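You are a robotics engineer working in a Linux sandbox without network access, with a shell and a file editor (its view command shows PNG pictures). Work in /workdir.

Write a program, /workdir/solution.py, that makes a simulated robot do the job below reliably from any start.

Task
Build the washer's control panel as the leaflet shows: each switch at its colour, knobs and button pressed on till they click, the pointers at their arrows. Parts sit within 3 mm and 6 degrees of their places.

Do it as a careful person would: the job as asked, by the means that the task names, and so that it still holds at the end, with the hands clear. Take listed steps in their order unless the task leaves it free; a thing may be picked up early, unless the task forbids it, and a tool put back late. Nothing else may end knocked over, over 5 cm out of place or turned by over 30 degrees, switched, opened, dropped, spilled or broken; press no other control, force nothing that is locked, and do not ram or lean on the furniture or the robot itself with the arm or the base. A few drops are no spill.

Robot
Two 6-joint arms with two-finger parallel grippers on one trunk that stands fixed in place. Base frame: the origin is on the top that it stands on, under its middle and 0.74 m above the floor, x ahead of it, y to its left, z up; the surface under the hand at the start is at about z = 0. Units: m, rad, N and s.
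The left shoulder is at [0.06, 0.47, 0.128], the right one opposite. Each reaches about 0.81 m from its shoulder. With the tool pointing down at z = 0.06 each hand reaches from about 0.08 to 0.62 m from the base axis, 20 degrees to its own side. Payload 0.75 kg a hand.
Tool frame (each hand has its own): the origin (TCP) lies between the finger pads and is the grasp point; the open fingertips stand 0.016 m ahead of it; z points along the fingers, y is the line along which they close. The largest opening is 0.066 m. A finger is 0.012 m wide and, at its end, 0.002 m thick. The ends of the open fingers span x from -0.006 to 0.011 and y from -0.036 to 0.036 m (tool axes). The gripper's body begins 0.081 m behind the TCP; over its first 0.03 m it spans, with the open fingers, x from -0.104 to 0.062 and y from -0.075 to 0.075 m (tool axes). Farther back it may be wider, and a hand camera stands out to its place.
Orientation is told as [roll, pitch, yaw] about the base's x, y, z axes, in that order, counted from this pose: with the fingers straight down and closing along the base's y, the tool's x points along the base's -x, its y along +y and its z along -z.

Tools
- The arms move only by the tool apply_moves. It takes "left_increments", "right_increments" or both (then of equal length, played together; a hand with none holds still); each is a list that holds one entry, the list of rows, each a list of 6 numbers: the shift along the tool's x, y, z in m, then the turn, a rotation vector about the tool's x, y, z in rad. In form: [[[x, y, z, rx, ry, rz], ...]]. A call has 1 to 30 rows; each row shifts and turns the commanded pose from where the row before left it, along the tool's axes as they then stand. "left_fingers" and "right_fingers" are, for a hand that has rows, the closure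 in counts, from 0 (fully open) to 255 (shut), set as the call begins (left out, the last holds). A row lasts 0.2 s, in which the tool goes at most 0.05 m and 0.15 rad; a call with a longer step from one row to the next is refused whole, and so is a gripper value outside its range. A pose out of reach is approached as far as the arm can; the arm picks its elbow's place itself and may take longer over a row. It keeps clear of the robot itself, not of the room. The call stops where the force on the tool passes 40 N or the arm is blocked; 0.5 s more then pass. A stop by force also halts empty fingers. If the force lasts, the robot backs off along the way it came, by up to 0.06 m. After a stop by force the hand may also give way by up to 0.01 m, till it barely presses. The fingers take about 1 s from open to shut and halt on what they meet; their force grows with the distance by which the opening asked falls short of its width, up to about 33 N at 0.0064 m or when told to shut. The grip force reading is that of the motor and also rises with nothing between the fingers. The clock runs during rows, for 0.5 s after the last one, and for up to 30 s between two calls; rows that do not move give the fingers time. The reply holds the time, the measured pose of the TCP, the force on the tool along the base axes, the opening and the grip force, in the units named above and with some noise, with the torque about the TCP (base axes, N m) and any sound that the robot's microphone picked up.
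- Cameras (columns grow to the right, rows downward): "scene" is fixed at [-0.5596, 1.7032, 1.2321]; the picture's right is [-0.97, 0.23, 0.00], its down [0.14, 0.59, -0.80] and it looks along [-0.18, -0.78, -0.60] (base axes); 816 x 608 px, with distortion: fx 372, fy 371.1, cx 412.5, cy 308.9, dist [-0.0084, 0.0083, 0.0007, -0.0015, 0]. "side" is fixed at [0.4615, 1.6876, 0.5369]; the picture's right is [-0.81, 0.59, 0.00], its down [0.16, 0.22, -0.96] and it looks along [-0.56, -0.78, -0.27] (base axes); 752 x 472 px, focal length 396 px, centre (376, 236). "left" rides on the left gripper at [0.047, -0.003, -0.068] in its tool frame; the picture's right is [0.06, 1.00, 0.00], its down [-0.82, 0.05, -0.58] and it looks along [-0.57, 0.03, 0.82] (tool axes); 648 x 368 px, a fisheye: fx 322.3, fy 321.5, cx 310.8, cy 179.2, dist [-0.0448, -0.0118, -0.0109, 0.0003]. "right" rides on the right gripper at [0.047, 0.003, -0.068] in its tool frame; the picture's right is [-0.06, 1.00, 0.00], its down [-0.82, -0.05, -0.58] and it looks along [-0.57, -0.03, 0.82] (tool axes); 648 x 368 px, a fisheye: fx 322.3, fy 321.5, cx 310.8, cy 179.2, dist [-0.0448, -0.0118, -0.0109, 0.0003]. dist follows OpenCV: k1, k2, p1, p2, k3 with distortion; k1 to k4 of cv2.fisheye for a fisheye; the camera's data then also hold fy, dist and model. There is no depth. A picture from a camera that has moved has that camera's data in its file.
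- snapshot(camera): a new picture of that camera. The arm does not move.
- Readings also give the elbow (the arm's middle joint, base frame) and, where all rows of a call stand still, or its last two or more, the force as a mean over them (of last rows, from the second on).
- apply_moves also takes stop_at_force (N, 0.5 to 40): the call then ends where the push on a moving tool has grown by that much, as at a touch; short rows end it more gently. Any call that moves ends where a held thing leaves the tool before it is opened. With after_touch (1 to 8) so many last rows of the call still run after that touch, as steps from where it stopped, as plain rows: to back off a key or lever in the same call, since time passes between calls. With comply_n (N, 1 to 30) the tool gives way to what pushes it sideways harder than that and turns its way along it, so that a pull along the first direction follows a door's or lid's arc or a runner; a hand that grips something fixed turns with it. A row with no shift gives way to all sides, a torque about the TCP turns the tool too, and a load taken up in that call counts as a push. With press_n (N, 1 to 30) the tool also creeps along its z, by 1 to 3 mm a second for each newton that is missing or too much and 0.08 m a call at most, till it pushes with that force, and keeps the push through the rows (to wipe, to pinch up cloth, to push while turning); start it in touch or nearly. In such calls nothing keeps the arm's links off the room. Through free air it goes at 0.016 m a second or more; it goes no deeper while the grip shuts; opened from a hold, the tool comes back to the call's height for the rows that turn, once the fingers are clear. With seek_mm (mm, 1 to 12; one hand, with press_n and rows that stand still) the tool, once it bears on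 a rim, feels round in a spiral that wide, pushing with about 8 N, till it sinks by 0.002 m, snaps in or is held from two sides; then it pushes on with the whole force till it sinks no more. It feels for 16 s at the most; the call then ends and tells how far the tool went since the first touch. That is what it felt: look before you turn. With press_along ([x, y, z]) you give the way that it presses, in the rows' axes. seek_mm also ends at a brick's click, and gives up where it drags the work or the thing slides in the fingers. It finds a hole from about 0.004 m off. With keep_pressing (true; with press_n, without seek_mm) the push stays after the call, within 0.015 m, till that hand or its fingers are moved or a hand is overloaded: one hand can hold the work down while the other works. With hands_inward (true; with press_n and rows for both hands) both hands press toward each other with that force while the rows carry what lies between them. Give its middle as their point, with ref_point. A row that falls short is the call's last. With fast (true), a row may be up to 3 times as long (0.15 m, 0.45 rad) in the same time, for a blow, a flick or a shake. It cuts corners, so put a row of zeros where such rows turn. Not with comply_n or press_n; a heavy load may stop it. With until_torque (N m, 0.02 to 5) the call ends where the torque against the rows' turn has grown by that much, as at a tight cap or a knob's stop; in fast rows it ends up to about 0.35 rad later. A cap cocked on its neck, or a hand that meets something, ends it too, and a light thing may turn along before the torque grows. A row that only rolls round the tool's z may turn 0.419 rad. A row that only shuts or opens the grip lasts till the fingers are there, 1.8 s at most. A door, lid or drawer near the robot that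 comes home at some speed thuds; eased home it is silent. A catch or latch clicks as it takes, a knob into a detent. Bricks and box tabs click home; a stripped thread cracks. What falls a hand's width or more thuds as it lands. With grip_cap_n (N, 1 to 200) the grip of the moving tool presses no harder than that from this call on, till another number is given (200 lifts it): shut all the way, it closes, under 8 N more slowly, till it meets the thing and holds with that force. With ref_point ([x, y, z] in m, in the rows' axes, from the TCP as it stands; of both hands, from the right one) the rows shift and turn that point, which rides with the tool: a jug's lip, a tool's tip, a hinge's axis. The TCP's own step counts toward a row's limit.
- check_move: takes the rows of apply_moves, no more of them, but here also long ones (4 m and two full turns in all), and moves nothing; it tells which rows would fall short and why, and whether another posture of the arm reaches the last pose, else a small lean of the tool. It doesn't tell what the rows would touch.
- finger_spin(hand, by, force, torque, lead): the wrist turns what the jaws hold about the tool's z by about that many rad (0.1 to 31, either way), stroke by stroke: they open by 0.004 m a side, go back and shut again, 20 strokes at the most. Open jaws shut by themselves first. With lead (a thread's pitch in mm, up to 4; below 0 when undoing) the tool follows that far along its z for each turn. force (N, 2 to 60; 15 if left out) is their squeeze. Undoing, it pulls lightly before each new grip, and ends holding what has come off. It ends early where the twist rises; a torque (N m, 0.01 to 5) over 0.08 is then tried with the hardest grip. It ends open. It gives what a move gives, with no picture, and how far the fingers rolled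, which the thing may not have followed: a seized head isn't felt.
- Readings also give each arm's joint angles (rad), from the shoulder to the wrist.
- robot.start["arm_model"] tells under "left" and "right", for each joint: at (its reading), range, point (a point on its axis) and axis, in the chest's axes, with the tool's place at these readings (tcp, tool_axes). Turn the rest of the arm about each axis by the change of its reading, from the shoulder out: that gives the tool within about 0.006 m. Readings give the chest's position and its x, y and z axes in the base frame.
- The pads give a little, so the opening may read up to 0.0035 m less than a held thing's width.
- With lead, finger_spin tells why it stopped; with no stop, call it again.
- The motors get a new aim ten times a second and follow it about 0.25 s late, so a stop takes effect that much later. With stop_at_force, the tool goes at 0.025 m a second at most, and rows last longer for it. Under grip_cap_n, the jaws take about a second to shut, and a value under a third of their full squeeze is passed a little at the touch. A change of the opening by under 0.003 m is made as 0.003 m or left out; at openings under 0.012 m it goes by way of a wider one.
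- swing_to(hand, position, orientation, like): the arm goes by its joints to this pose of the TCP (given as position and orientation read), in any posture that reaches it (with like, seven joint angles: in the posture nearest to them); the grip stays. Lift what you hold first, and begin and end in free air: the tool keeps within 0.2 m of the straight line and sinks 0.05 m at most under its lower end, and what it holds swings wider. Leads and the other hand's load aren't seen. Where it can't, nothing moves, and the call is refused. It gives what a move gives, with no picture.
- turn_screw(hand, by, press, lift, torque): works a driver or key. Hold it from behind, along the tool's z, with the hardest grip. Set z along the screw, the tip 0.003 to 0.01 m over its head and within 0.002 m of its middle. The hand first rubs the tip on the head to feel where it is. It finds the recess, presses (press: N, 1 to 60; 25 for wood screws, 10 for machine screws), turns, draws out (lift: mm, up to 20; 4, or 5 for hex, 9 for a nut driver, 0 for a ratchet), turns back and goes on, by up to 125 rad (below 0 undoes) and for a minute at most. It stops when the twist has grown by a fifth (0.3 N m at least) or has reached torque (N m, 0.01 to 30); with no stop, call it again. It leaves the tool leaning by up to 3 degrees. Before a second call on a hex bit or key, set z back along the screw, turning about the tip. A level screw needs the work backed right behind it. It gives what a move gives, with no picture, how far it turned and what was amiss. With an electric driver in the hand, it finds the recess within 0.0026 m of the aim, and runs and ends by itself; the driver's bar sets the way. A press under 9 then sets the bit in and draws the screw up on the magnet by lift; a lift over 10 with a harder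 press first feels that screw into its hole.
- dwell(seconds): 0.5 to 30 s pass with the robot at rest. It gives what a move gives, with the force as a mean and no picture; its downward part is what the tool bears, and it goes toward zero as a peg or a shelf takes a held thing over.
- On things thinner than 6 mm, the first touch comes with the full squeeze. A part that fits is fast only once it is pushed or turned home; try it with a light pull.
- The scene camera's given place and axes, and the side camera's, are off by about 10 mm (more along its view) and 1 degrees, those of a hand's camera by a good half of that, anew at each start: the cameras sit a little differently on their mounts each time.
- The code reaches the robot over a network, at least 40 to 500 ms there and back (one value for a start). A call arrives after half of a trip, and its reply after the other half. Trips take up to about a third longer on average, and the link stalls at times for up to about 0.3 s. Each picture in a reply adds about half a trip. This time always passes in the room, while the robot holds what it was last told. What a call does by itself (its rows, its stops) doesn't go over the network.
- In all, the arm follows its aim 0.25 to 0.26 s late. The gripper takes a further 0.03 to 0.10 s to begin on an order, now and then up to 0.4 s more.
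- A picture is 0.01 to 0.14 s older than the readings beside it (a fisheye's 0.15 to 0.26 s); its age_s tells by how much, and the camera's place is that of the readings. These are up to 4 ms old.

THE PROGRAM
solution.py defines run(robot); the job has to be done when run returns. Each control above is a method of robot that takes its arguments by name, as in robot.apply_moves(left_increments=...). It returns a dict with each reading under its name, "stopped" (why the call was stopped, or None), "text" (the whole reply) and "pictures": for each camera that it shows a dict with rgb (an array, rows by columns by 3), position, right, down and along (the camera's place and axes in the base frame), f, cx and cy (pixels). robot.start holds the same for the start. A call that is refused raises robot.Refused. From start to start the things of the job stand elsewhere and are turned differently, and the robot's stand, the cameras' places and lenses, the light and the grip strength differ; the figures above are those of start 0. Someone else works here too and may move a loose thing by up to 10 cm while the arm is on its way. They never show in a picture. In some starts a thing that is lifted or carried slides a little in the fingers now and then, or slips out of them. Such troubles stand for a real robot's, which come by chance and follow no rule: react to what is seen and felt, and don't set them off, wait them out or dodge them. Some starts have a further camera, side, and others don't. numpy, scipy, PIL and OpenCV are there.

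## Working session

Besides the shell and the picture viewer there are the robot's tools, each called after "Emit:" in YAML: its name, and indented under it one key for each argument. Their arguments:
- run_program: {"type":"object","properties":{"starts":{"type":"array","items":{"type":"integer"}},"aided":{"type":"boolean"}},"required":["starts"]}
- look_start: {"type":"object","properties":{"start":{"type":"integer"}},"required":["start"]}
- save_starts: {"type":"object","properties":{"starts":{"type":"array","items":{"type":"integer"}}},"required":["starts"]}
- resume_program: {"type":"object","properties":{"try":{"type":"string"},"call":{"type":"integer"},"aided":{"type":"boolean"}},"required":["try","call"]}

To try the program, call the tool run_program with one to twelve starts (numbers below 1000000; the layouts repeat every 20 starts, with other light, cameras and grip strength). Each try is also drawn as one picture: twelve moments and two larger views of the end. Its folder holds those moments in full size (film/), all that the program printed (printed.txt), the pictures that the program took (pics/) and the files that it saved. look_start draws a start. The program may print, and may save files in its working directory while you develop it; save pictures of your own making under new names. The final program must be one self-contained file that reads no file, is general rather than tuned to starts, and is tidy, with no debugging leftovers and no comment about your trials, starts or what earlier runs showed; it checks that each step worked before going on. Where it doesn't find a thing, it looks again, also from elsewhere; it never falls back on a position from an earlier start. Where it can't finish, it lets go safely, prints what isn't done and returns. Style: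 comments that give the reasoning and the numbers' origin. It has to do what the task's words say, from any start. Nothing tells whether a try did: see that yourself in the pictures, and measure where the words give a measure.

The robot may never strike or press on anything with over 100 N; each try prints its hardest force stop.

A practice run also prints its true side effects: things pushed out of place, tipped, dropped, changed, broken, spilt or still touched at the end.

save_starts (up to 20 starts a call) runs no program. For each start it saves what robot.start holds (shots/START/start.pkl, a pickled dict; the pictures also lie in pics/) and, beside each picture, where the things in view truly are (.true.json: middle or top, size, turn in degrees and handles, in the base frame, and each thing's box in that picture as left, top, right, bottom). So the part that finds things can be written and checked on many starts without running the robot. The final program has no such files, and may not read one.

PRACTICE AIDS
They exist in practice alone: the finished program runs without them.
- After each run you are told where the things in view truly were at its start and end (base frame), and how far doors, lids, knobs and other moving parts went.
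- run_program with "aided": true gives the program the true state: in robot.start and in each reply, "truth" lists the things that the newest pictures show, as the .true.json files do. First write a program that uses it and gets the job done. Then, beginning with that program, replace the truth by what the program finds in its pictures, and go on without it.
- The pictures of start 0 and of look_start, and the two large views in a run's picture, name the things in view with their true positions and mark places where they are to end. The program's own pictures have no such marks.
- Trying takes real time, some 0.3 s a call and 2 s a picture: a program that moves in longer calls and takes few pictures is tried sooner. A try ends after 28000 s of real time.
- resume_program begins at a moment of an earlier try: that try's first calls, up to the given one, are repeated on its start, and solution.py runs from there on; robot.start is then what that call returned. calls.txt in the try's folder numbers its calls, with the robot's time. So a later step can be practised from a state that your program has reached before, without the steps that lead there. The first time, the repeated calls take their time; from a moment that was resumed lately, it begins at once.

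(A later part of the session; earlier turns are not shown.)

```bash
cd /workdir && wc -l src/*.py && cat src/80_job.py
```

```text
   88 src/10_geometry.py
  139 src/20_shapes.py
  120 src/25_parts.py
  159 src/40_edges.py
  100 src/45_views.py
  237 src/47_things.py
  203 src/50_arm.py
  163 src/60_hand.py
  112 src/70_plan.py
  546 src/80_job.py
 1867 total
# ---------------------------------------------------------------------------
# The job
# ---------------------------------------------------------------------------

# What the leaflet puts on each switch's shaft.
ON_SHAFTS = {"blue": "small knob", "red": "small knob", "black": "large knob", "yellow": "small knob", "green": "button"}
# The fingers open this much wider than the part that they take or let go of.
PLAY = 12 * MM
# Views of the chassis: heading (from the shoulder's), elevation, distance. Varied views calibrate best.
STUDY_VIEWS = [(0, 58, 0.25), (-55, 60, 0.2), (55, 60, 0.2), (-120, 55, 0.19), (120, 55, 0.19), (0, 75, 0.22),
               (0, 45, 0.22), (-35, 50, 0.3), (35, 50, 0.3), (0, 42, 0.33)]


def fixtures():
    """Points on the mast, the arms' feet, the wall and the leaflet, which leans back from x = 0.49 at the nearest."""
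    ring = np.c_[spin(X, np.arange(12) * 30 * DEG), np.zeros(12)]
    mast = [0.035 * ring + Z * z for z in np.arange(0, 0.5, 0.02)]
    feet = [0.06 * ring + [0.06, y, z] for y in (-0.47, 0.47) for z in np.arange(0, 0.2, 0.02)]
    leaflet = [[0.49 + 0.5 * z, y, z] for y in np.arange(-0.22, 0.33, 0.03) for z in np.arange(0.05, 0.28, 0.02)]
    wall = [[x, -0.6, z] for x in np.arange(0, 0.7, 0.03) for z in np.arange(0, 0.35, 0.03)]
    return np.concatenate([*mast, *feet, leaflet, wall])


def survey_poses(hand):
    """From these the camera sees its half of the bench, in three strips between the fingers."""
    return [viewpoint([x, y * hand.sign, 0], 0, 75 * DEG, 0.3) for x, y in [(0.32, 0.43), (0.3, 0.25), (0.26, 0.08)]]


def good_(fit, least=GOOD_MATCH):
    return fit is not None and fit.worth > least


class Job:
    def __init__(self, robot):
        self.left, self.right = self.hands = [Hand(robot, side) for side in ("left", "right")]
        self.calibration = Calibration(self.hands)
        self.chassis, self.fascia = Chassis(), Fascia()
        self.switches = [Switch(colour) for colour in SLOTS]
        self.caps = [Cap(kind, colour) for colour, kind in ON_SHAFTS.items()]
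        self.parts = [self.chassis, *self.switches, self.fascia, *self.caps]
        self.fixtures, self.rims = fixtures(), np.zeros((0, 3))

    def do(self):
        """The switches lie on the left hand's side and the rest on the right's; the chassis goes to each in turn."""
        self.survey()
        covers = [self.fascia, *self.caps]
        for _ in range(3):
            missing = [switch for switch in self.switches if not switch.fitted]
            self.bring_chassis(self.left, missing)
            for switch in missing:
                self.install(self.left, switch)
            self.bring_chassis(self.right, covers)
            if self.inspect(self.right, self.switches):
                break
        else:
            raise Trouble("the switches don't stay in their pockets")
        for part in covers:
            self.install(self.right, part)
        self.inspect(self.right, covers)

    # -- What is where ------------------------------------------------------

    def use(self, hand):
        for other in self.hands:
            if other is not hand:
                other.park()

    def others(self, part):
        """The other things that stand on the bench; what is fitted to the chassis counts as one with it."""
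        return [other for other in self.parts if other is not part and other.pose is not None
                and (other is self.chassis or not other.fitted)]

    def obstacles(self, but=None):
        return np.concatenate([self.fixtures, self.rims] + [carry(part.pose, part.shape.points[::2]) for part in self.parts
                                                            if part is not but and part.pose is not None])

    def set_chassis(self, pose):
        for part in self.parts:
            if part.fitted:
                part.pose = pose @ part.seat

    def top_plate(self):
        """The panel's topmost plate, and its shape with what is fitted so far."""
        plate = self.fascia if self.fascia.fitted else self.chassis
        load = [(part.shape, (part.seat - plate.seat)[:3, 3]) for part in self.parts if part.fitted and part is not plate]
        return plate, plate.shape.bearing(load)

    def survey(self):
        """Looks over the whole bench, calibrates both hands on the chassis, and finds trays and parts."""
        views = {}
        for hand in self.hands:
            self.use(hand)
            if not any(hand.travel(pose) and hand.tune_camera() for pose in survey_poses(hand)):
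                raise Trouble(f"the {hand.side} camera doesn't show its fingers")
            views[hand] = [hand.look() for pose in survey_poses(hand) if hand.travel(pose)]
            for view in views[hand]:
                self.sight_chassis(view, BENCH)
            if self.chassis.pose is None:
                self.search(hand, self.chassis)
            self.study(hand, 6)
        for hand in self.hands:
            for view in views[hand]:
                view.place()
            sides = np.sort(np.array([0.15, 0.5]) * hand.sign)
            self.rims = np.concatenate([self.rims, tray_rim(views[hand], np.array([[0.22, 0.48], sides]).T)])
        # Large things come first, so that no part of them is taken for a small one.
        for part in [self.fascia, *self.switches, *sorted(self.caps, key=lambda cap: cap.name)]:
            hand = self.left if part in self.switches else self.right
            fit = best_of(fit for view in views[hand] for fit in part.spot(view, BENCH, self.others(part)))
            part.pose = fit.place if good(fit, 0.4) else None
            note_part("surveyed", part, fit)  # dev

    def sight_chassis(self, view, area):
        """Tells whether a view shows the chassis. If so, it adds to the calibration."""
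        view.place()
        plate, shape = self.top_plate()
        guesses = plate.guesses(view, area) if plate is self.chassis else []
        if plate.pose is not None:
            guesses.append(plate.pose)
        fit = best_of(view.fit(shape, guess, weights(15, 5), 9) for guess in guesses)
        note("sight", view.hand.side, fit and fit.match, fit and fit.size)  # dev
        # A sighting needs about a third of the chassis in view.
        if not good(fit, 0.55) or fit.size < 70:
            return False
        self.set_chassis(self.calibration.add(fit, plate.seat))
        note_part("sighted", self.chassis, None)  # dev
        return True

    def study(self, hand, count):
        """Takes so many sightings of the chassis, from different sides, and gives their views."""
        self.use(hand)
        hand.open_to(OPENING)
        views = []
        for turn, elevation, distance in STUDY_VIEWS:
            middle = self.chassis.pose[:3, 3]
            heading = np.arctan2(*(middle - hand.chain.shoulder)[1::-1]) + turn * DEG
            pose = viewpoint(middle, heading, elevation * DEG, distance)
            if hand.reaches(pose) and clearance(hand_shape(OPENING), pose, self.obstacles()) > 0.02 and hand.travel(pose):
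                view = hand.look()
                if self.sight_chassis(view, area_around(self.chassis.pose, 0.15)):
                    views.append(view)
            if len(views) == count:
                break
        if not views:
            self.search(hand, self.chassis)
        return views

    def search(self, hand, part):
        """Looks for a thing from above its last place, then all over the bench."""
        self.use(hand)
        hand.open_to(OPENING)
        targets = [] if part.pose is None else [part.pose[:3, 3] * [1, 1, 0]]
        targets += [np.array([x, y * hand.sign, 0]) for x in (0.36, 0.2) for y in (0.4, 0.25, 0.1, -0.05)]
        for turn in (0, 70, -70):
            for target in targets:
                heading = np.arctan2(*(target - hand.chain.shoulder)[1::-1]) + turn * DEG
                poses = [viewpoint(target, heading, elevation * DEG, 0.24) for elevation in (75, 60, 45)]
                pose = next((pose for pose in poses if hand.reaches(pose)
                             and clearance(hand_shape(OPENING), pose, self.obstacles(part)) > 0.02), None)
                if pose is None or not hand.travel(pose):
                    continue
                view = hand.look()
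                if part is self.chassis:
                    if self.sight_chassis(view, BENCH):
                        return
                    continue
                fit = best_of(part.spot(view, BENCH, self.others(part)))
                note_part("searched", part, fit)  # dev
                if good(fit):
                    part.pose = fit.place
                    return
        raise Trouble(f"the {part.name} is nowhere to be seen")

    # -- Sliding the chassis ------------------------------------------------

    def bring_chassis(self, worker, parts):
        """Slides the chassis, if need be, till the worker reaches the seats of these parts."""
        for slides in range(8):
            place = np.r_[self.chassis.pose[:2, 3], yaw_of(self.chassis.pose)]
            if shortfalls(worker, place[None], parts, TILTS.max()).max() < 0:
                if slides and worker is self.left:
                    self.study(worker, 3)
                return
            loose = [carry(part.pose, part.shape.points[::12]) for part in self.others(self.chassis)]
            points = np.concatenate([self.fixtures[:12], self.rims[::3], *loose])[:, :2]
            miss, plan = plan_slides(place, worker, parts, self.hands, points[np.abs(points[:, 1]) < 0.35])
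            note("plan", miss, [(hand.side, hitch * 1e3, shift * 1e3) for hand, hitch, shift in plan])  # dev
            if not plan:
                break
            try:
                self.slide(*plan[0])
            except Trouble as trouble:
                print("Sliding the chassis:", trouble)
                self.let_go(plan[0][0])
            self.study(plan[0][0], 1)
        raise Trouble(f"the chassis can't be brought within the {worker.side} hand's reach")

    def slide(self, hand, hitch, shift):
        def path():
            count = round(np.linalg.norm(shift) / STRIDE)
            start = np.r_[self.chassis.pose[:2, 3], yaw_of(self.chassis.pose)][None]
            places = accumulate(range(count), lambda rows, _: slid(rows, hitch, shift / count), initial=start)
            return [upright([*rows[0, :2], 0], rows[0, 2]) for rows in places]

        self.use(hand)
        width = self.chassis.width + PLAY
        grasps = [grasp_at(hitch / MM, turn * DEG, tilt) for turn in (90, -90) for tilt in TILTS]
        grasp = self.choose_grasp(hand, grasps, path()[::-3] + path()[:1], width, self.chassis)
        hand.open_to(OPENING)
        hand.go(aloft(self.chassis.pose @ grasp))
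        before = self.chassis.pose
        self.check_panel(hand.look())
        if np.abs(carry(before, ENDS) - carry(self.chassis.pose, ENDS)).max() > 0.01:
            raise Trouble("it has been moved")
        self.take_hold(hand, self.chassis, grasp)
        poses = [pose @ grasp for pose in path()]
        for pose in poses[::-2][-2::-1]:
            if not hand.move(pose, 8 * MM, free=False):
                raise Trouble("it is stuck")
            note("  sliding", tw(twist_between(pose, hand.tool)), hand.force, hand.width * 1e3)  # dev
        # The soft arm trails its command under the load, so the command has to go beyond the end.
        beyond = np.zeros(3)
        for _ in range(3):
            short = (poses[-1] - hand.tool)[:3, 3] * [1, 1, 0]
            if np.linalg.norm(short) > 4 * MM:
                beyond += 0.8 * short
                hand.move(frame(beyond) @ poses[-1], 8 * MM, free=False)
                note("  beyond", tw(twist_between(poses[-1], hand.tool)), hand.force, hand.width * 1e3)  # dev
        self.set_chassis(path()[-1])
        self.calibration.moved(self.chassis.pose)
        self.let_go(hand)

    # -- Taking and letting go ----------------------------------------------

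    def choose_grasp(self, hand, grasps, poses, width, part):
        """The grasp that suits best at all these poses of a part: least stretch and lean, and most room."""
        obstacles, shape = self.obstacles(part), hand_shape(width)
        if part is self.chassis:
            obstacles = np.concatenate([self.fixtures, self.rims])
        ranked = []
        for grasp in grasps:
            tools = np.array(poses) @ grasp
            stretch = hand.stretch(tools).max()
            # Leaning the camera down gives a flatter, poorer view than leaning it up.
            tilt = np.arcsin(grasp[2, 0]) / TILTS.max()
            cost = (max(stretch - EASY_STRETCH, 0) / 0.03) ** 2 + tilt ** 2 * (1 if tilt > 0 else 1.7)
            # What went wrong with one grasp may go well with another.
            cost += 2 * sum(np.linalg.norm(twist_between(grasp, other)[3:]) < 12 * DEG for other in part.failed_grasps)
            ranked.append((cost, grasp))
        best = (np.inf, None)
        for cost, grasp in sorted(ranked, key=lambda pair: pair[0]):
            if cost >= best[0]:
                break
            tools = [pose @ grasp for pose in poses]
            ends = tools[0], tools[-1]
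            if not (all(hand.reaches(tool, WORK_STRETCH + 0.02) for tool in tools)
                    and all(hand.reaches(aloft(tool), MOST_STRETCH + 0.008) for tool in ends)):
                continue
            rolls = [hand.joints_for(tool)[5] for tool in tools]
            if part is self.chassis and np.abs(np.diff(rolls)).max() > 2:
                continue
            gap = min(clearance(shape, tool, obstacles) for tool in tools)
            cost += (max(7 * MM - gap, 0) / (3 * MM)) ** 2 + 0.1 * np.ptp(rolls) + 0.05 * np.abs(rolls).max()
            if cost < best[0]:
                best = (cost, grasp)
                detail = (np.arcsin(grasp[2, 0]) / DEG, gap * 1e3, np.array(rolls)[[0, -1]], hand.stretch(np.array(ends)) * 1e3)  # dev
        if best[1] is None:
            raise Trouble(f"the {hand.side} hand can't get at the {part.name}")
        note("grasp", part.name, "cost", best[0], "tilt/gap/rolls/stretch", *detail)  # dev
        return best[1]

    def take_hold(self, hand, part, grasp):
        """Goes down from above a part and shuts the fingers on it."""
        target = part.pose @ grasp
        hand.open_to(part.width + PLAY)
        hand.move(raised(target, 0.025), 0.015)
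        for height in (15 * MM, 7 * MM, 2.5 * MM, 0):
            pose = raised(target, height)
            hand.ease(pose, carry(pose, PAD), free=height > 5 * MM)
            if hand.tool[2, 3] > pose[2, 3] + 4 * MM:
                raise Trouble("the fingers came down on something")
        note("  at grasp", tw(twist_between(target, hand.tool)))  # dev
        hand.open_to(0)
        part.grip = inverse(grasp)
        note("  closed", hand.width * 1e3, tw(twist_between(target, hand.tool)))  # dev
        self.check_hold(hand, part)

    def holds(self, hand, part):
        # The pads give by up to 3.5 mm.
        return -3.5 * MM < hand.width - part.width < 2 * MM

    def check_hold(self, hand, part):
        if not self.holds(hand, part):
            raise Trouble(f"the {part.name} isn't in the fingers")

    def let_go(self, hand):
        """Opens a little, without a jerk from the strained joints, and lifts the hand clear."""
        hand.relax()
        hand.open_to(min(hand.width + PLAY - 2 * MM, OPENING))
        hand.move(raised(hand.tool, 0.02), 6 * MM, free=False)
        hand.move(aloft(hand.tool), 0.02)
        hand.open_to(OPENING)

    def pick(self, hand, part):
        """Takes a loose part so that it can be brought to its seat. Gives the grasp."""
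        if part.pose is None:
            self.search(hand, part)
        for _ in range(5):
            grasp = self.choose_grasp(hand, part.grasps, [part.pose, self.chassis.pose @ part.seat], part.width + PLAY, part)
            hand.open_to(OPENING)
            hand.go(raised(part.pose @ grasp, 0.05))
            view, others = hand.look(), self.others(part)
            fit = best_of([part.fit_loose(view, part.pose, others), *part.spot(view, area_around(part.pose, 0.03), others)])
            note_part("hover", part, fit)  # dev
            if not good(fit):
                self.search(hand, part)
                continue
            change, part.pose = twist_between(part.pose, fit.place), fit.place
            # Otherwise the grasp was chosen for another pose, and the view was a poor one.
            if np.linalg.norm(change[:3]) < 0.01 and np.linalg.norm(change[3:]) < 15 * DEG:
                if not self.chassis.covers(part.pose, 0.01):
                    part.home = part.pose
                part.failed_grasps.append(grasp)
                self.take_hold(hand, part, grasp)
                return grasp
        raise Trouble(f"the {part.name} couldn't be made out")

    def put_back(self, hand, part):
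        """Sets a held part down where it lay at first, so that it can be taken afresh."""
        hand.relax()
        hand.go(raised(part.home, 0.015) @ inverse(part.grip), roomy=part is self.fascia)
        self.sink(hand, part, part.home, 0.015)
        part.pose = part.home

    # -- Fitting --------------------------------------------------------------

    def check_panel(self, view, held=()):
        """Brings the panel's pose up to date from a close view of its topmost plate."""
        plate, shape = self.top_plate()
        pose = levelled(self.chassis.pose) @ plate.seat
        starts = [frame(shift * MM) @ pose for shift in (0 * Z, 3 * X, -3 * X, 3 * Y, -3 * Y)]
        fit = best_of(view.fit(shape, pose, weights([3, 3, 0.8], [0.2, 0.2, 1]), 3, held, start) for start in starts)
        note_part("panel", plate, fit)  # dev
        if good(fit, 0.45):
            self.set_chassis(fit.place @ inverse(plate.seat))
        return good(fit, 0.45)

    def install(self, hand, part):
        self.use(hand)
        for _ in range(6):
            try:
                if part is self.fascia:
                    self.preview(hand)
                self.insert(hand, part, self.pick(hand, part))
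                self.let_go(hand)
                self.confirm(hand, part)
                return
            except Trouble as trouble:
                print(f"Fitting the {part.name}:", trouble)
                note("TROUBLE", part.name, trouble)  # dev
                self.recover(hand, part)
        raise Trouble(f"the {part.name} couldn't be fitted")

    def recover(self, hand, part):
        """Leaves the hand empty and clear, and the panel's pose freshly known."""
        if hand.closure == 255 and self.holds(hand, part):
            self.put_back(hand, part)
        elif hand.closure == 255:
            # It has slipped out, and will lie somewhere under the hand.
            part.pose = levelled(hand.tool @ part.grip, FLOOR)
            note("DROPPED", part.name, part.pose[:3, 3] * 1e3, hand.tool[2, 3] * 1e3)  # dev
        self.let_go(hand)

    def preview(self, hand):
        """A held fascia hides the chassis. So the hand looks first, from where it is going to be."""
        if self.fascia.pose is None:
            self.search(hand, self.fascia)
        if self.chassis.covers(self.fascia.pose, 0):
            return
        seat = self.chassis.pose @ self.fascia.seat
        grasp = self.choose_grasp(hand, self.fascia.grasps, [self.fascia.pose, seat], self.fascia.width + PLAY, self.fascia)
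        hand.open_to(OPENING)
        hand.go(raised(seat @ grasp, 0.03))
        if not self.check_panel(hand.look()):
            self.study(hand, 2)

    def see_held(self, hand, part, grasp):
        """Finds out how a part sits in the fingers, and where the panel under it is."""
        self.check_hold(hand, part)
        view = hand.look()
        fit = part.fit_held(view, hand.tool, grasp, part.grip)
        note_part("held", part, fit, tw(twist_between(hand.tool @ inverse(grasp), fit.place)))  # dev
        if good(fit, 0.35):
            part.grip = inverse(hand.tool) @ fit.place
        part.pose = hand.tool @ part.grip
        if part is not self.fascia:
            self.check_panel(view, [part])

    def insert(self, hand, part, grasp):
        """Brings a held part to its seat. If it lands on the rim, it is lifted, seen anew and aimed a little aside."""
        hover = 0.03 if part is self.fascia else part.rim + 0.014
        hand.go(raised(self.chassis.pose @ part.seat, hover) @ grasp, roomy=part is self.fascia)
        hand.heard = ""
        for aside in [0 * X, 0 * X, X, -X, Y, -Y]:
            self.see_held(hand, part, grasp)
            seat = self.chassis.pose @ part.seat
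            slip = twist_between(inverse(grasp), part.grip)
            if np.linalg.norm(slip[:3]) > 9 * MM or np.linalg.norm(slip[3:5]) > 12 * DEG:
                raise Trouble("it has slid in the fingers")
            aim = seat @ frame(0.9 * MM * aside)
            # It is stopped either by the rim or by the seat; half way between them tells which.
            if self.sink(hand, part, aim, self.line_up(hand, part, aim)) < part.rim / 2 or "snap" in hand.heard:
                break
            hand.relax()
            hand.move(raised(hand.tool, hover - (hand.tool @ part.grip - seat)[2, 3]), 6 * MM, free=False)
        else:
            raise Trouble("it doesn't go in")
        if isinstance(part, Cap):
            self.set_pointer(hand, part, grasp)
            self.press(hand, 4 * MM)

    def step(self, hand, part, pose, free):
        """Eases a held part to a pose. Gives by how much it is then off that pose, as a twist."""
        if not hand.ease(pose @ inverse(part.grip), pose[:3, 3], free):
            self.check_hold(hand, part)
        offset = twist_between(pose, hand.tool @ part.grip)
        note("  z", pose[2, 3] * 1e3 - part.seat[2, 3] * 1e3, tw(offset), hand.force, hand.width * 1e3, hand.heard)  # dev
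        return offset

    def line_up(self, hand, part, seat):
        """Brings a held part just above the rim of its seat, and gives its height above the seat there.

        Each step down is also a chance to aim better. They get shorter till the aim is good.
        """
        level = max((hand.tool @ part.grip - seat)[2, 3] - 3 * MM, part.rim + 8 * MM)
        hand.move(raised(seat, level) @ inverse(part.grip), 6 * MM)
        for _ in range(12):
            level -= np.clip((level - part.rim - 2 * MM) / 2.5, 0.3 * MM, 3 * MM)
            offset = self.step(hand, part, raised(seat, level), level > part.rim + 1.5 * MM)
            if level < part.rim + 4 * MM and np.hypot(*offset[:2]) < 0.4 * MM and abs(offset[5]) < 0.3 * DEG:
                break
        return level

    def sink(self, hand, part, seat, level):
        """Lowers a held part from a level above a seat till it is stopped, and gives its height then."""
        behind = 0
        # The arm pushes with about 2 N for each millimetre that it stays behind.
        while behind < 2.5 * MM and level > -9 * MM:
            level -= 2 * MM
            behind = self.step(hand, part, raised(seat, level), False)[2]
        return level + behind

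    def set_pointer(self, hand, part, grasp):
        """The click fixes a knob as it stands, so its pointer is checked just before."""
        for _ in range(3):
            if part.name == "button" or "snap" in hand.heard:
                return
            self.see_held(hand, part, grasp)
            turn = wrap(yaw_of(self.chassis.pose) - yaw_of(part.pose))
            note("  pointer", turn / DEG, tw(twist_between(self.chassis.pose @ part.seat, part.pose)))  # dev
            if abs(turn) < 2 * DEG:
                return
            hand.move(part.pose @ upright([0, 0, 0], turn) @ inverse(part.grip), free=False)

    def press(self, hand, way):
        """Pushes down, 2 N at a time, till the click comes or the hand has sunk by that way."""
        start = hand.tool[2, 3]
        # A knob clicks at about 15 N, within 1.5 mm.
        for _ in range(20):
            if "snap" in hand.heard or hand.force[2] > 32 or hand.tool[2, 3] < start - way or not hand.bear(2 * MM):
                break
            note("  press", (hand.tool[2, 3] - start) * 1e3, hand.force, hand.width * 1e3, hand.heard)  # dev

    def push_home(self, hand, part):
        """Where the fingers slid down a knob before it clicked, their shut tips push on its top."""
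        top = raised(self.chassis.pose @ part.seat, part.height)[:3, 3]
        pose = frame(top, hand.tool[:3, :3]) @ frame(-TIPS)
        hand.open_to(0)
        hand.move(raised(pose, 0.02), 0.015)
        for level in np.arange(12, -7, -2) * MM:
            hand.ease(raised(pose, level), top + level * Z, level > 7 * MM)
            if hand.tool[2, 3] > pose[2, 3] + level + 2.5 * MM:
                self.press(hand, 4 * MM)
                break
        hand.relax()
        hand.move(aloft(hand.tool), 0.015, free=False)
        hand.open_to(OPENING)

    def find_placed(self, view, part):
        """Where a view shows a part near its seat, as a twist from the seat; or None."""
        if part is not self.fascia:
            self.check_panel(view, [] if part.fitted else [part])
        seat = self.chassis.pose @ part.seat
        fit = part.fit_placed(view, seat, [each for each in self.parts if each.fitted and each is not part])
        note_part("CONFIRM", part, fit, tw(twist_between(seat, fit.place)))  # dev
        return twist_between(seat, fit.place) if good(fit, 0.35) else None

    def confirm(self, hand, part):
        """Checks by eye and ear that a part sits in its place, and counts it to the panel."""
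        part.pose = self.chassis.pose @ part.seat
        offset = self.find_placed(hand.look(), part)
        if offset is not None:
            part.pose = nudged(self.chassis.pose @ part.seat, offset)
        if isinstance(part, Cap):
            if "snap" not in hand.heard and offset is not None and abs(offset[5]) < 5 * DEG:
                self.push_home(hand, part)
            # After its click a knob must never be pulled: it would bring switch and fascia with it.
            if "snap" not in hand.heard:
                raise Trouble("it doesn't click")
        elif offset is None or not seated(part, offset):
            raise Trouble("it doesn't sit in its place")
        part.fitted = True
        self.set_chassis(self.chassis.pose)

    def inspect(self, hand, parts):
        """Looks the panel over from several sides. Tells whether each of the parts was seen in its seat."""
        unseen = list(parts)
        for view in self.study(hand, 3):
            view.place()
            offsets = {part: self.find_placed(view, part) for part in unseen}
            unseen = [part for part, offset in offsets.items() if offset is None or not seated(part, offset)]
        note("INSPECTED, unseen:", [part.name for part in unseen])  # dev
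        for part in unseen:
            part.fitted = False
        return not unseen


def seated(part, offset):
    """Whether a part at this twist from its seat is in. It has 1 mm of play, and the pictures add as much again."""
    ends = carry(frame(offset[:3], rot(offset[3:])), np.outer([-1, 1], X) * part.half[0])
    turn = np.linalg.norm(offset[3:] * [1, 1, part.name != "button"])
    return np.hypot(*offset[:2]) < 2.5 * MM and ends[:, 2].max() < (2 if isinstance(part, Fascia) else 3.5) * MM and turn < 6 * DEG


def run(robot):
    robot = Recorder(robot)  # dev
    job = Job(robot)
    try:
        job.do()
    except Trouble as trouble:
        print("Stopped:", trouble)
    for hand in job.hands:
        hand.park()
    missing = [part.name for part in job.parts if not part.fitted]
    print("Not fitted: " + ", ".join(missing) if missing else "The panel is built.")
    robot.save()  # dev
```

```bash
cd /workdir && cat src/47_things.py
```

```text
# ---------------------------------------------------------------------------
# The things of the job: how each is found in a picture, held and seated
# ---------------------------------------------------------------------------

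# Where things can lie: between the mast and the leaflet, and short of the wall on the right.
BENCH = np.array([[0.06, -0.56], [0.54, 0.6]])
# Most small parts stand on a tray's floor, which is this high.
FLOOR = 4 * MM
# Right fits find half of the expected edges or more, wrong ones about a third.
GOOD_MATCH = 0.5
DOWN = np.diag([-1.0, 1, -1])
# The middle of that part of the pads which does the holding, and of the fingertips, in the tool frame.
PAD = np.array([0.003, 0, 0.010])
TIPS = np.array([0.0035, 0, 0.016])
# Leaning the hand gains up to 0.09 m of reach; any more and its body comes down on the shafts.
TILTS = np.array([0, 9, -9, 17, -17, 25, -25]) * DEG


def circle(count):
    return np.arange(count) * 2 * np.pi / count


def grasp_at(point_mm, turn, tilt):
    """The tool's pose on a part: the pads at a point, closing along a turned y, the hand leaning about that line."""
    return frame(np.array(point_mm) * MM, rot(Z * turn) @ rot(Y * tilt) @ DOWN) @ frame(-PAD)


def best_of(fits):
    return max(fits, key=lambda fit: fit.worth, default=None)


def good(fit, least=GOOD_MATCH):
    return fit is not None and fit.worth > least


class Part:
    """A thing of the job: its shape and, once seen, its pose in the base frame.

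    seat is its place in the chassis's frame, rim the height above that from which it is guided
    (or stopped), and half its body's half sizes. With its grasps it can be brought to its seat;
    the spare ones only serve to move it to a better place.
    """

    # How far (degrees) it may turn about its upright in the fingers.
    roll = 0.6
    spare_grasps = ()

    def __init__(self, name, shape, seat_mm, rim_mm, half_mm):
        self.name, self.shape, self.on_panel = name, shape, shape
        self.seat, self.rim, self.half = frame(np.array(seat_mm) * MM), rim_mm * MM, np.array(half_mm) * MM
        self.middle = Z * self.half[2]
        # Where it lay when it was taken, and its pose in the tool frame since then.
        self.pose = self.home = self.grip = None
        self.fitted = False
        self.tried_grasps = []

    def covers(self, pose, margin):
        """Whether a pose lies over or under this part's footprint."""
        place = np.r_[pose[:2, 3], self.pose[2, 3]]
        return np.all(np.abs(carry(inverse(self.pose), place))[:2] < self.half[:2] + margin)

    def lying(self, spot, axes):
        """Its pose with these axes, its middle over a spot and its lowest point level with that."""
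        lowest = ((self.shape.points - self.middle) @ axes[2]).min()
        return frame(spot - Z * lowest, axes) @ frame(-self.middle)

    def spot(self, view, area, others, tipped=False):
        """The fits of this part wherever in an area the view hints at it and no other part is."""
        return [self.fit_loose(view, guess, others) for guess in self.guesses(view, area, tipped)
                if not any(other.covers(guess @ frame(self.middle), 3 * MM) for other in others)]

    def find(self, view, area, others):
        """The best fit in an area, whichever way the part lies. Each less likely way has to fit clearly better."""
        kept = [] if self.pose is None else [self.fit_loose(view, self.pose, others)]
        standing, tipped = (self.spot(view, area, others, tipped) for tipped in (False, True))
        ranked = [(fit.worth - handicap, fit) for fits, handicap in [(kept, 0), (standing, 0.02), (tipped, 0.08)] for fit in fits]
        ranked = [fit for _, fit in sorted(ranked, key=lambda pair: -pair[0])]
        if ranked and good(ranked[0]):
            return ranked[0]
        # It may lean on something. So free a fit finds more edges by chance, too.
        leaning = best_of(self.fit_loose(view, fit.place, others, lean=15) for fit in ranked[:4])
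        return leaning if good(leaning, GOOD_MATCH + 0.05) else None

    def fit_loose(self, view, guess, others, lean=1):
        return view.fit(self.shape, guess, weights([6, 6, 2 + lean / 4], [lean, lean, 20], guess[:3, :3].T), 5, others)

    def fit_held(self, view, tool, grasp, grip):
        """Finds the part in the fingers, which took it by a grasp and had it last at a grip.

        The pads centre it and square it up, but it may slide along them, most of all downward.
        """
        firmness = weights([3, 0.5, 2.5], [0.6, 1, self.roll], rot(Z * np.arctan2(-grasp[0, 1], grasp[1, 1])))
        taken = tool @ inverse(grasp)
        slides = [taken @ frame(-Z * slide * MM) for slide in (0, 4, 8, 12)]
        starts = [(taken, tool @ grip)] + [(taken, taken @ frame(side * 3 * MM * grasp[:3, 0])) for side in (-1, 1)]
        return best_of(view.fit(self.on_panel, prior, firmness, 3, start=start)
                       for prior, start in starts + list(zip(slides, slides)))

    def fit_placed(self, view, seat, others):
        """Finds the part in or on top of its seat."""
        starts = [frame(shift * MM) @ seat for shift in (0 * Z, 4 * Z, 8 * Z, 2 * X, -2 * X, 2 * Y, -2 * Y)]
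        return best_of(view.fit(self.on_panel, seat, weights([2, 2, 3], 3), 3, others, start) for start in starts)


class Switch(Part):
    def __init__(self, colour):
        super().__init__(f"{colour} switch", switch_shape(colour), (SLOTS[colour], 0, PLATE_TOP),
                         POCKET_TOP - PLATE_TOP, (switch_half_width(colour), 11.9, SWITCH_TOP / 2))
        self.colour = colour
        # The fingertips keep 3.5 mm above the pocket's rim.
        self.grasps = [grasp_at((0, 0, 17.5), turn, tilt) for turn in (0, np.pi) for tilt in TILTS]
        self.spare_grasps = [grasp_at((0, 0, 14), turn, tilt) for turn in circle(4) for tilt in circle(36)]

    def width(self, grasp):
        return 2 * np.abs(grasp[:3, 1]) @ self.half

    def guesses(self, view, area, tipped):
        # It can lie on three of its sides, or on its terminals and its shaft's tip.
        ways = [X * 90, Y * 90, -Y * 90, -X * 116] if tipped else [0 * X]
        seeds = TopView([view], 0.015, area, 0.03).patches(self.colour, (13, 13), count=3)
        return [self.lying(seed[:3, 3] + Z * FLOOR, rot(Z * yaw) @ rot(way * DEG))
                for seed in seeds for way in ways for yaw in circle(12)]


class Cap(Part):
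    """A knob or the button."""

    roll = 10

    def __init__(self, kind, colour):
        radius, height, _ = CAPS[kind]
        self.cue = "teal" if kind == "button" else "grey"
        # Pressed home, it keeps 1 mm above the fascia.
        seat = WALL_TOP + FASCIA_TOP + 1
        super().__init__(kind, cap_shape(kind, self.cue), (SLOTS[colour], 0, seat), PLATE_TOP + SHAFT_TOP - seat,
                         (radius, radius, height / 2))
        self.radius, self.height = radius * MM, height * MM
        # Against the grey fascia its colour tells nothing.
        self.on_panel = cap_shape(kind, "any")
        self.grasps = [grasp_at((0, 0, height - 5.5), turn, tilt) for turn in circle(24) for tilt in TILTS]
        self.spare_grasps = [grasp_at((0, 0, 10), turn, tilt) for turn in circle(24) for tilt in circle(36)]

    def width(self, grasp):
        return 2 * self.radius

    def guesses(self, view, area, tipped):
        ways = [rot(Z * yaw) @ rot(X * 90 * DEG) for yaw in circle(12)] if tipped else [np.eye(3)]
        seeds = TopView([view], 0.014, area, 0.04).patches(self.cue, self.half[:2] / MM, count=10, most=0.4)
        return [self.lying(seed[:3, 3] + Z * FLOOR, way) for seed in seeds for way in ways]

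    def fit_loose(self, view, guess, others, lean=1):
        """The outline leaves open which end is which and where the pointer is; the colours tell both."""
        first = super().fit_loose(view, self.pointing(view, guess), others, lean)
        if not good(first, 0.15):
            return first
        pose = self.top_first(view, first.place)
        # Its rims are easily taken for one another, which puts it a little too near or too far.
        toward = unit((view.base_cam - pose)[:3, 3] * [1, 1, 0])
        return best_of(view.fit(self.shape, self.pointing(view, frame(shift * MM * toward) @ pose),
                                weights(2, [lean, lean, 5]), 2, others) for shift in (0, 2.5, -2.5))

    def top_first(self, view, pose):
        """The pose, turned end over end if the dark hole for the shaft isn't where it should be."""
        facing = unit(carry(inverse(pose), view.base_cam[:3, 3]) - self.middle)[2]
        ring = rot(np.outer(circle(12), Z)) @ X
        points = carry(pose, np.array([1.2 * MM * ring, 0.6 * self.radius * ring]) + Z * self.height * (facing > 0))
        if abs(facing) < 0.3 or not view.clear(carry(view.cam_base, points[0])).all():
            return pose
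        middle, around = np.percentile(view.colours(points).sum(axis=2), 70, axis=1)
        return pose @ frame(2 * self.middle, rot(X * np.pi)) if (middle < 0.6 * around) == (facing > 0) else pose

    def pointing(self, view, pose):
        """The pose, turned so that its y runs along the teal pointer, if that is in view. The button has none."""
        if self.name == "button" or carry(inverse(pose), view.base_cam[:3, 3])[2] < 2 * self.height:
            return pose
        angles = circle(90)
        lines = rot(np.outer(angles, Z)) @ Y
        points = lines[:, None] * np.linspace(0.3, 0.85, 8)[:, None] * self.radius + Z * self.height
        teal = (view.colours(carry(pose, points)) @ CUES["teal"]).mean(axis=1)
        peak = np.maximum(teal - (teal.max() + np.median(teal)) / 2, 0)
        return pose @ upright([0, 0, 0], np.angle(peak @ np.exp(1j * angles)))


class Fascia(Part):
    def __init__(self):
        # Its holes pass the shafts with 2 mm to spare; the chassis's pins, 8 mm high, are the close fit.
        super().__init__("fascia", fascia_shape(), (0, 0, WALL_TOP), 8, (140, 42, FASCIA_TOP / 2))
        self.grasps = [grasp_at((0, LIP_Y, 13), turn, tilt) for turn in (0, np.pi) for tilt in TILTS]

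    def width(self, grasp):
        return 5.8 * MM

    def guesses(self, view, area, tipped):
        seeds = TopView([view], 0.015, area, 0.16).patches("grey", (140, 43), circle(48)[:24], 3, 0.35)
        # It lies on two sticks, 14 mm up, or has slid off them with its lip down; fallen, it may lie on anything.
        ways = [(0.002, 0), (0.025, -15 * DEG), (0.04, 0)] if tipped else [(0.014, 0), (0.014, 18 * DEG)]
        return [seed @ upright([0, 0, height], yaw) @ frame([x, 0, 0], rot(-X * tilt))
                for seed in seeds for yaw in (0, np.pi) for height, tilt in ways for x in (-0.012, 0, 0.012)]

    def fit_loose(self, view, guess, others, lean=1):
        return view.fit(self.shape, guess, weights([15, 8, 5], [8 + lean / 2, 3 + lean / 2, 6]), 12, others)


class Chassis(Part):
    def __init__(self):
        super().__init__("chassis", chassis_shape(), (0, 0, 0), 0, (138, 46, WALL_TOP / 2))
        self.fitted = True

    def width(self, grasp):
        return 11.3 * MM

    def guesses(self, view, area):
        """Any two of the coloured patches fix a pose. Their true spacing also corrects the camera's height."""
        top, eye = TopView([view], PLATE_TOP * MM, area + [[-0.1], [0.1]], 0.03), view.base_cam[:3, 3]
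        found = [(SLOTS[colour] * MM, raised(seed, PLATE_TOP * MM)[:3, 3])
                 for colour in ("blue", "red", "yellow", "green") for seed in top.patches(colour, (11, 11), count=3)]
        poses = []
        for (x, first), (other_x, second) in permutations(found, 2):
            scale = (other_x - x) / (np.linalg.norm(second - first) + 1e-9)
            if 0.75 < scale < 1.35:
                middle = upright(eye + scale * ((first + second) / 2 - eye), np.arctan2(*(second - first)[1::-1]))
                poses.append(middle @ frame([-(x + other_x) / 2, 31 * MM, -PLATE_TOP * MM]))
        return poses


def tray_edges(views, area, sticks):
    """Points around the rim of the tray that stands in an area, and around the sticks that bear the fascia.

    The tray is 310 by 250 mm, and rim and sticks are 14 mm high. It is found to about 3 mm, which is added.
    """
    found = TopView(views, 0.012, area, 0.17).patches("beige", (154, 124), np.arange(-12, 13, 1.5) * DEG, 1, 0.15, 12)
    boxes = [((0, 0), (153.5 + out, 123.5 + out)) for out in (-4, 0, 4)] + [((x, -65), (8, 53)) for x in sticks]
    corners = np.array([(1, 1), (-1, 1), (-1, -1), (1, -1), (1, 1)])
    points = np.concatenate([middle + np.linspace(start, end, int(np.abs(end - start) @ half / 4)) * half
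                             for middle, half in boxes for start, end in zip(corners, corners[1:])])
    note("tray", [(pose[:2, 3] * 1e3, yaw_of(pose) / DEG) for pose in found])  # dev
    return carry(found[0], np.c_[points, np.full(len(points), 14)] * MM) if found else np.zeros((0, 3))
```

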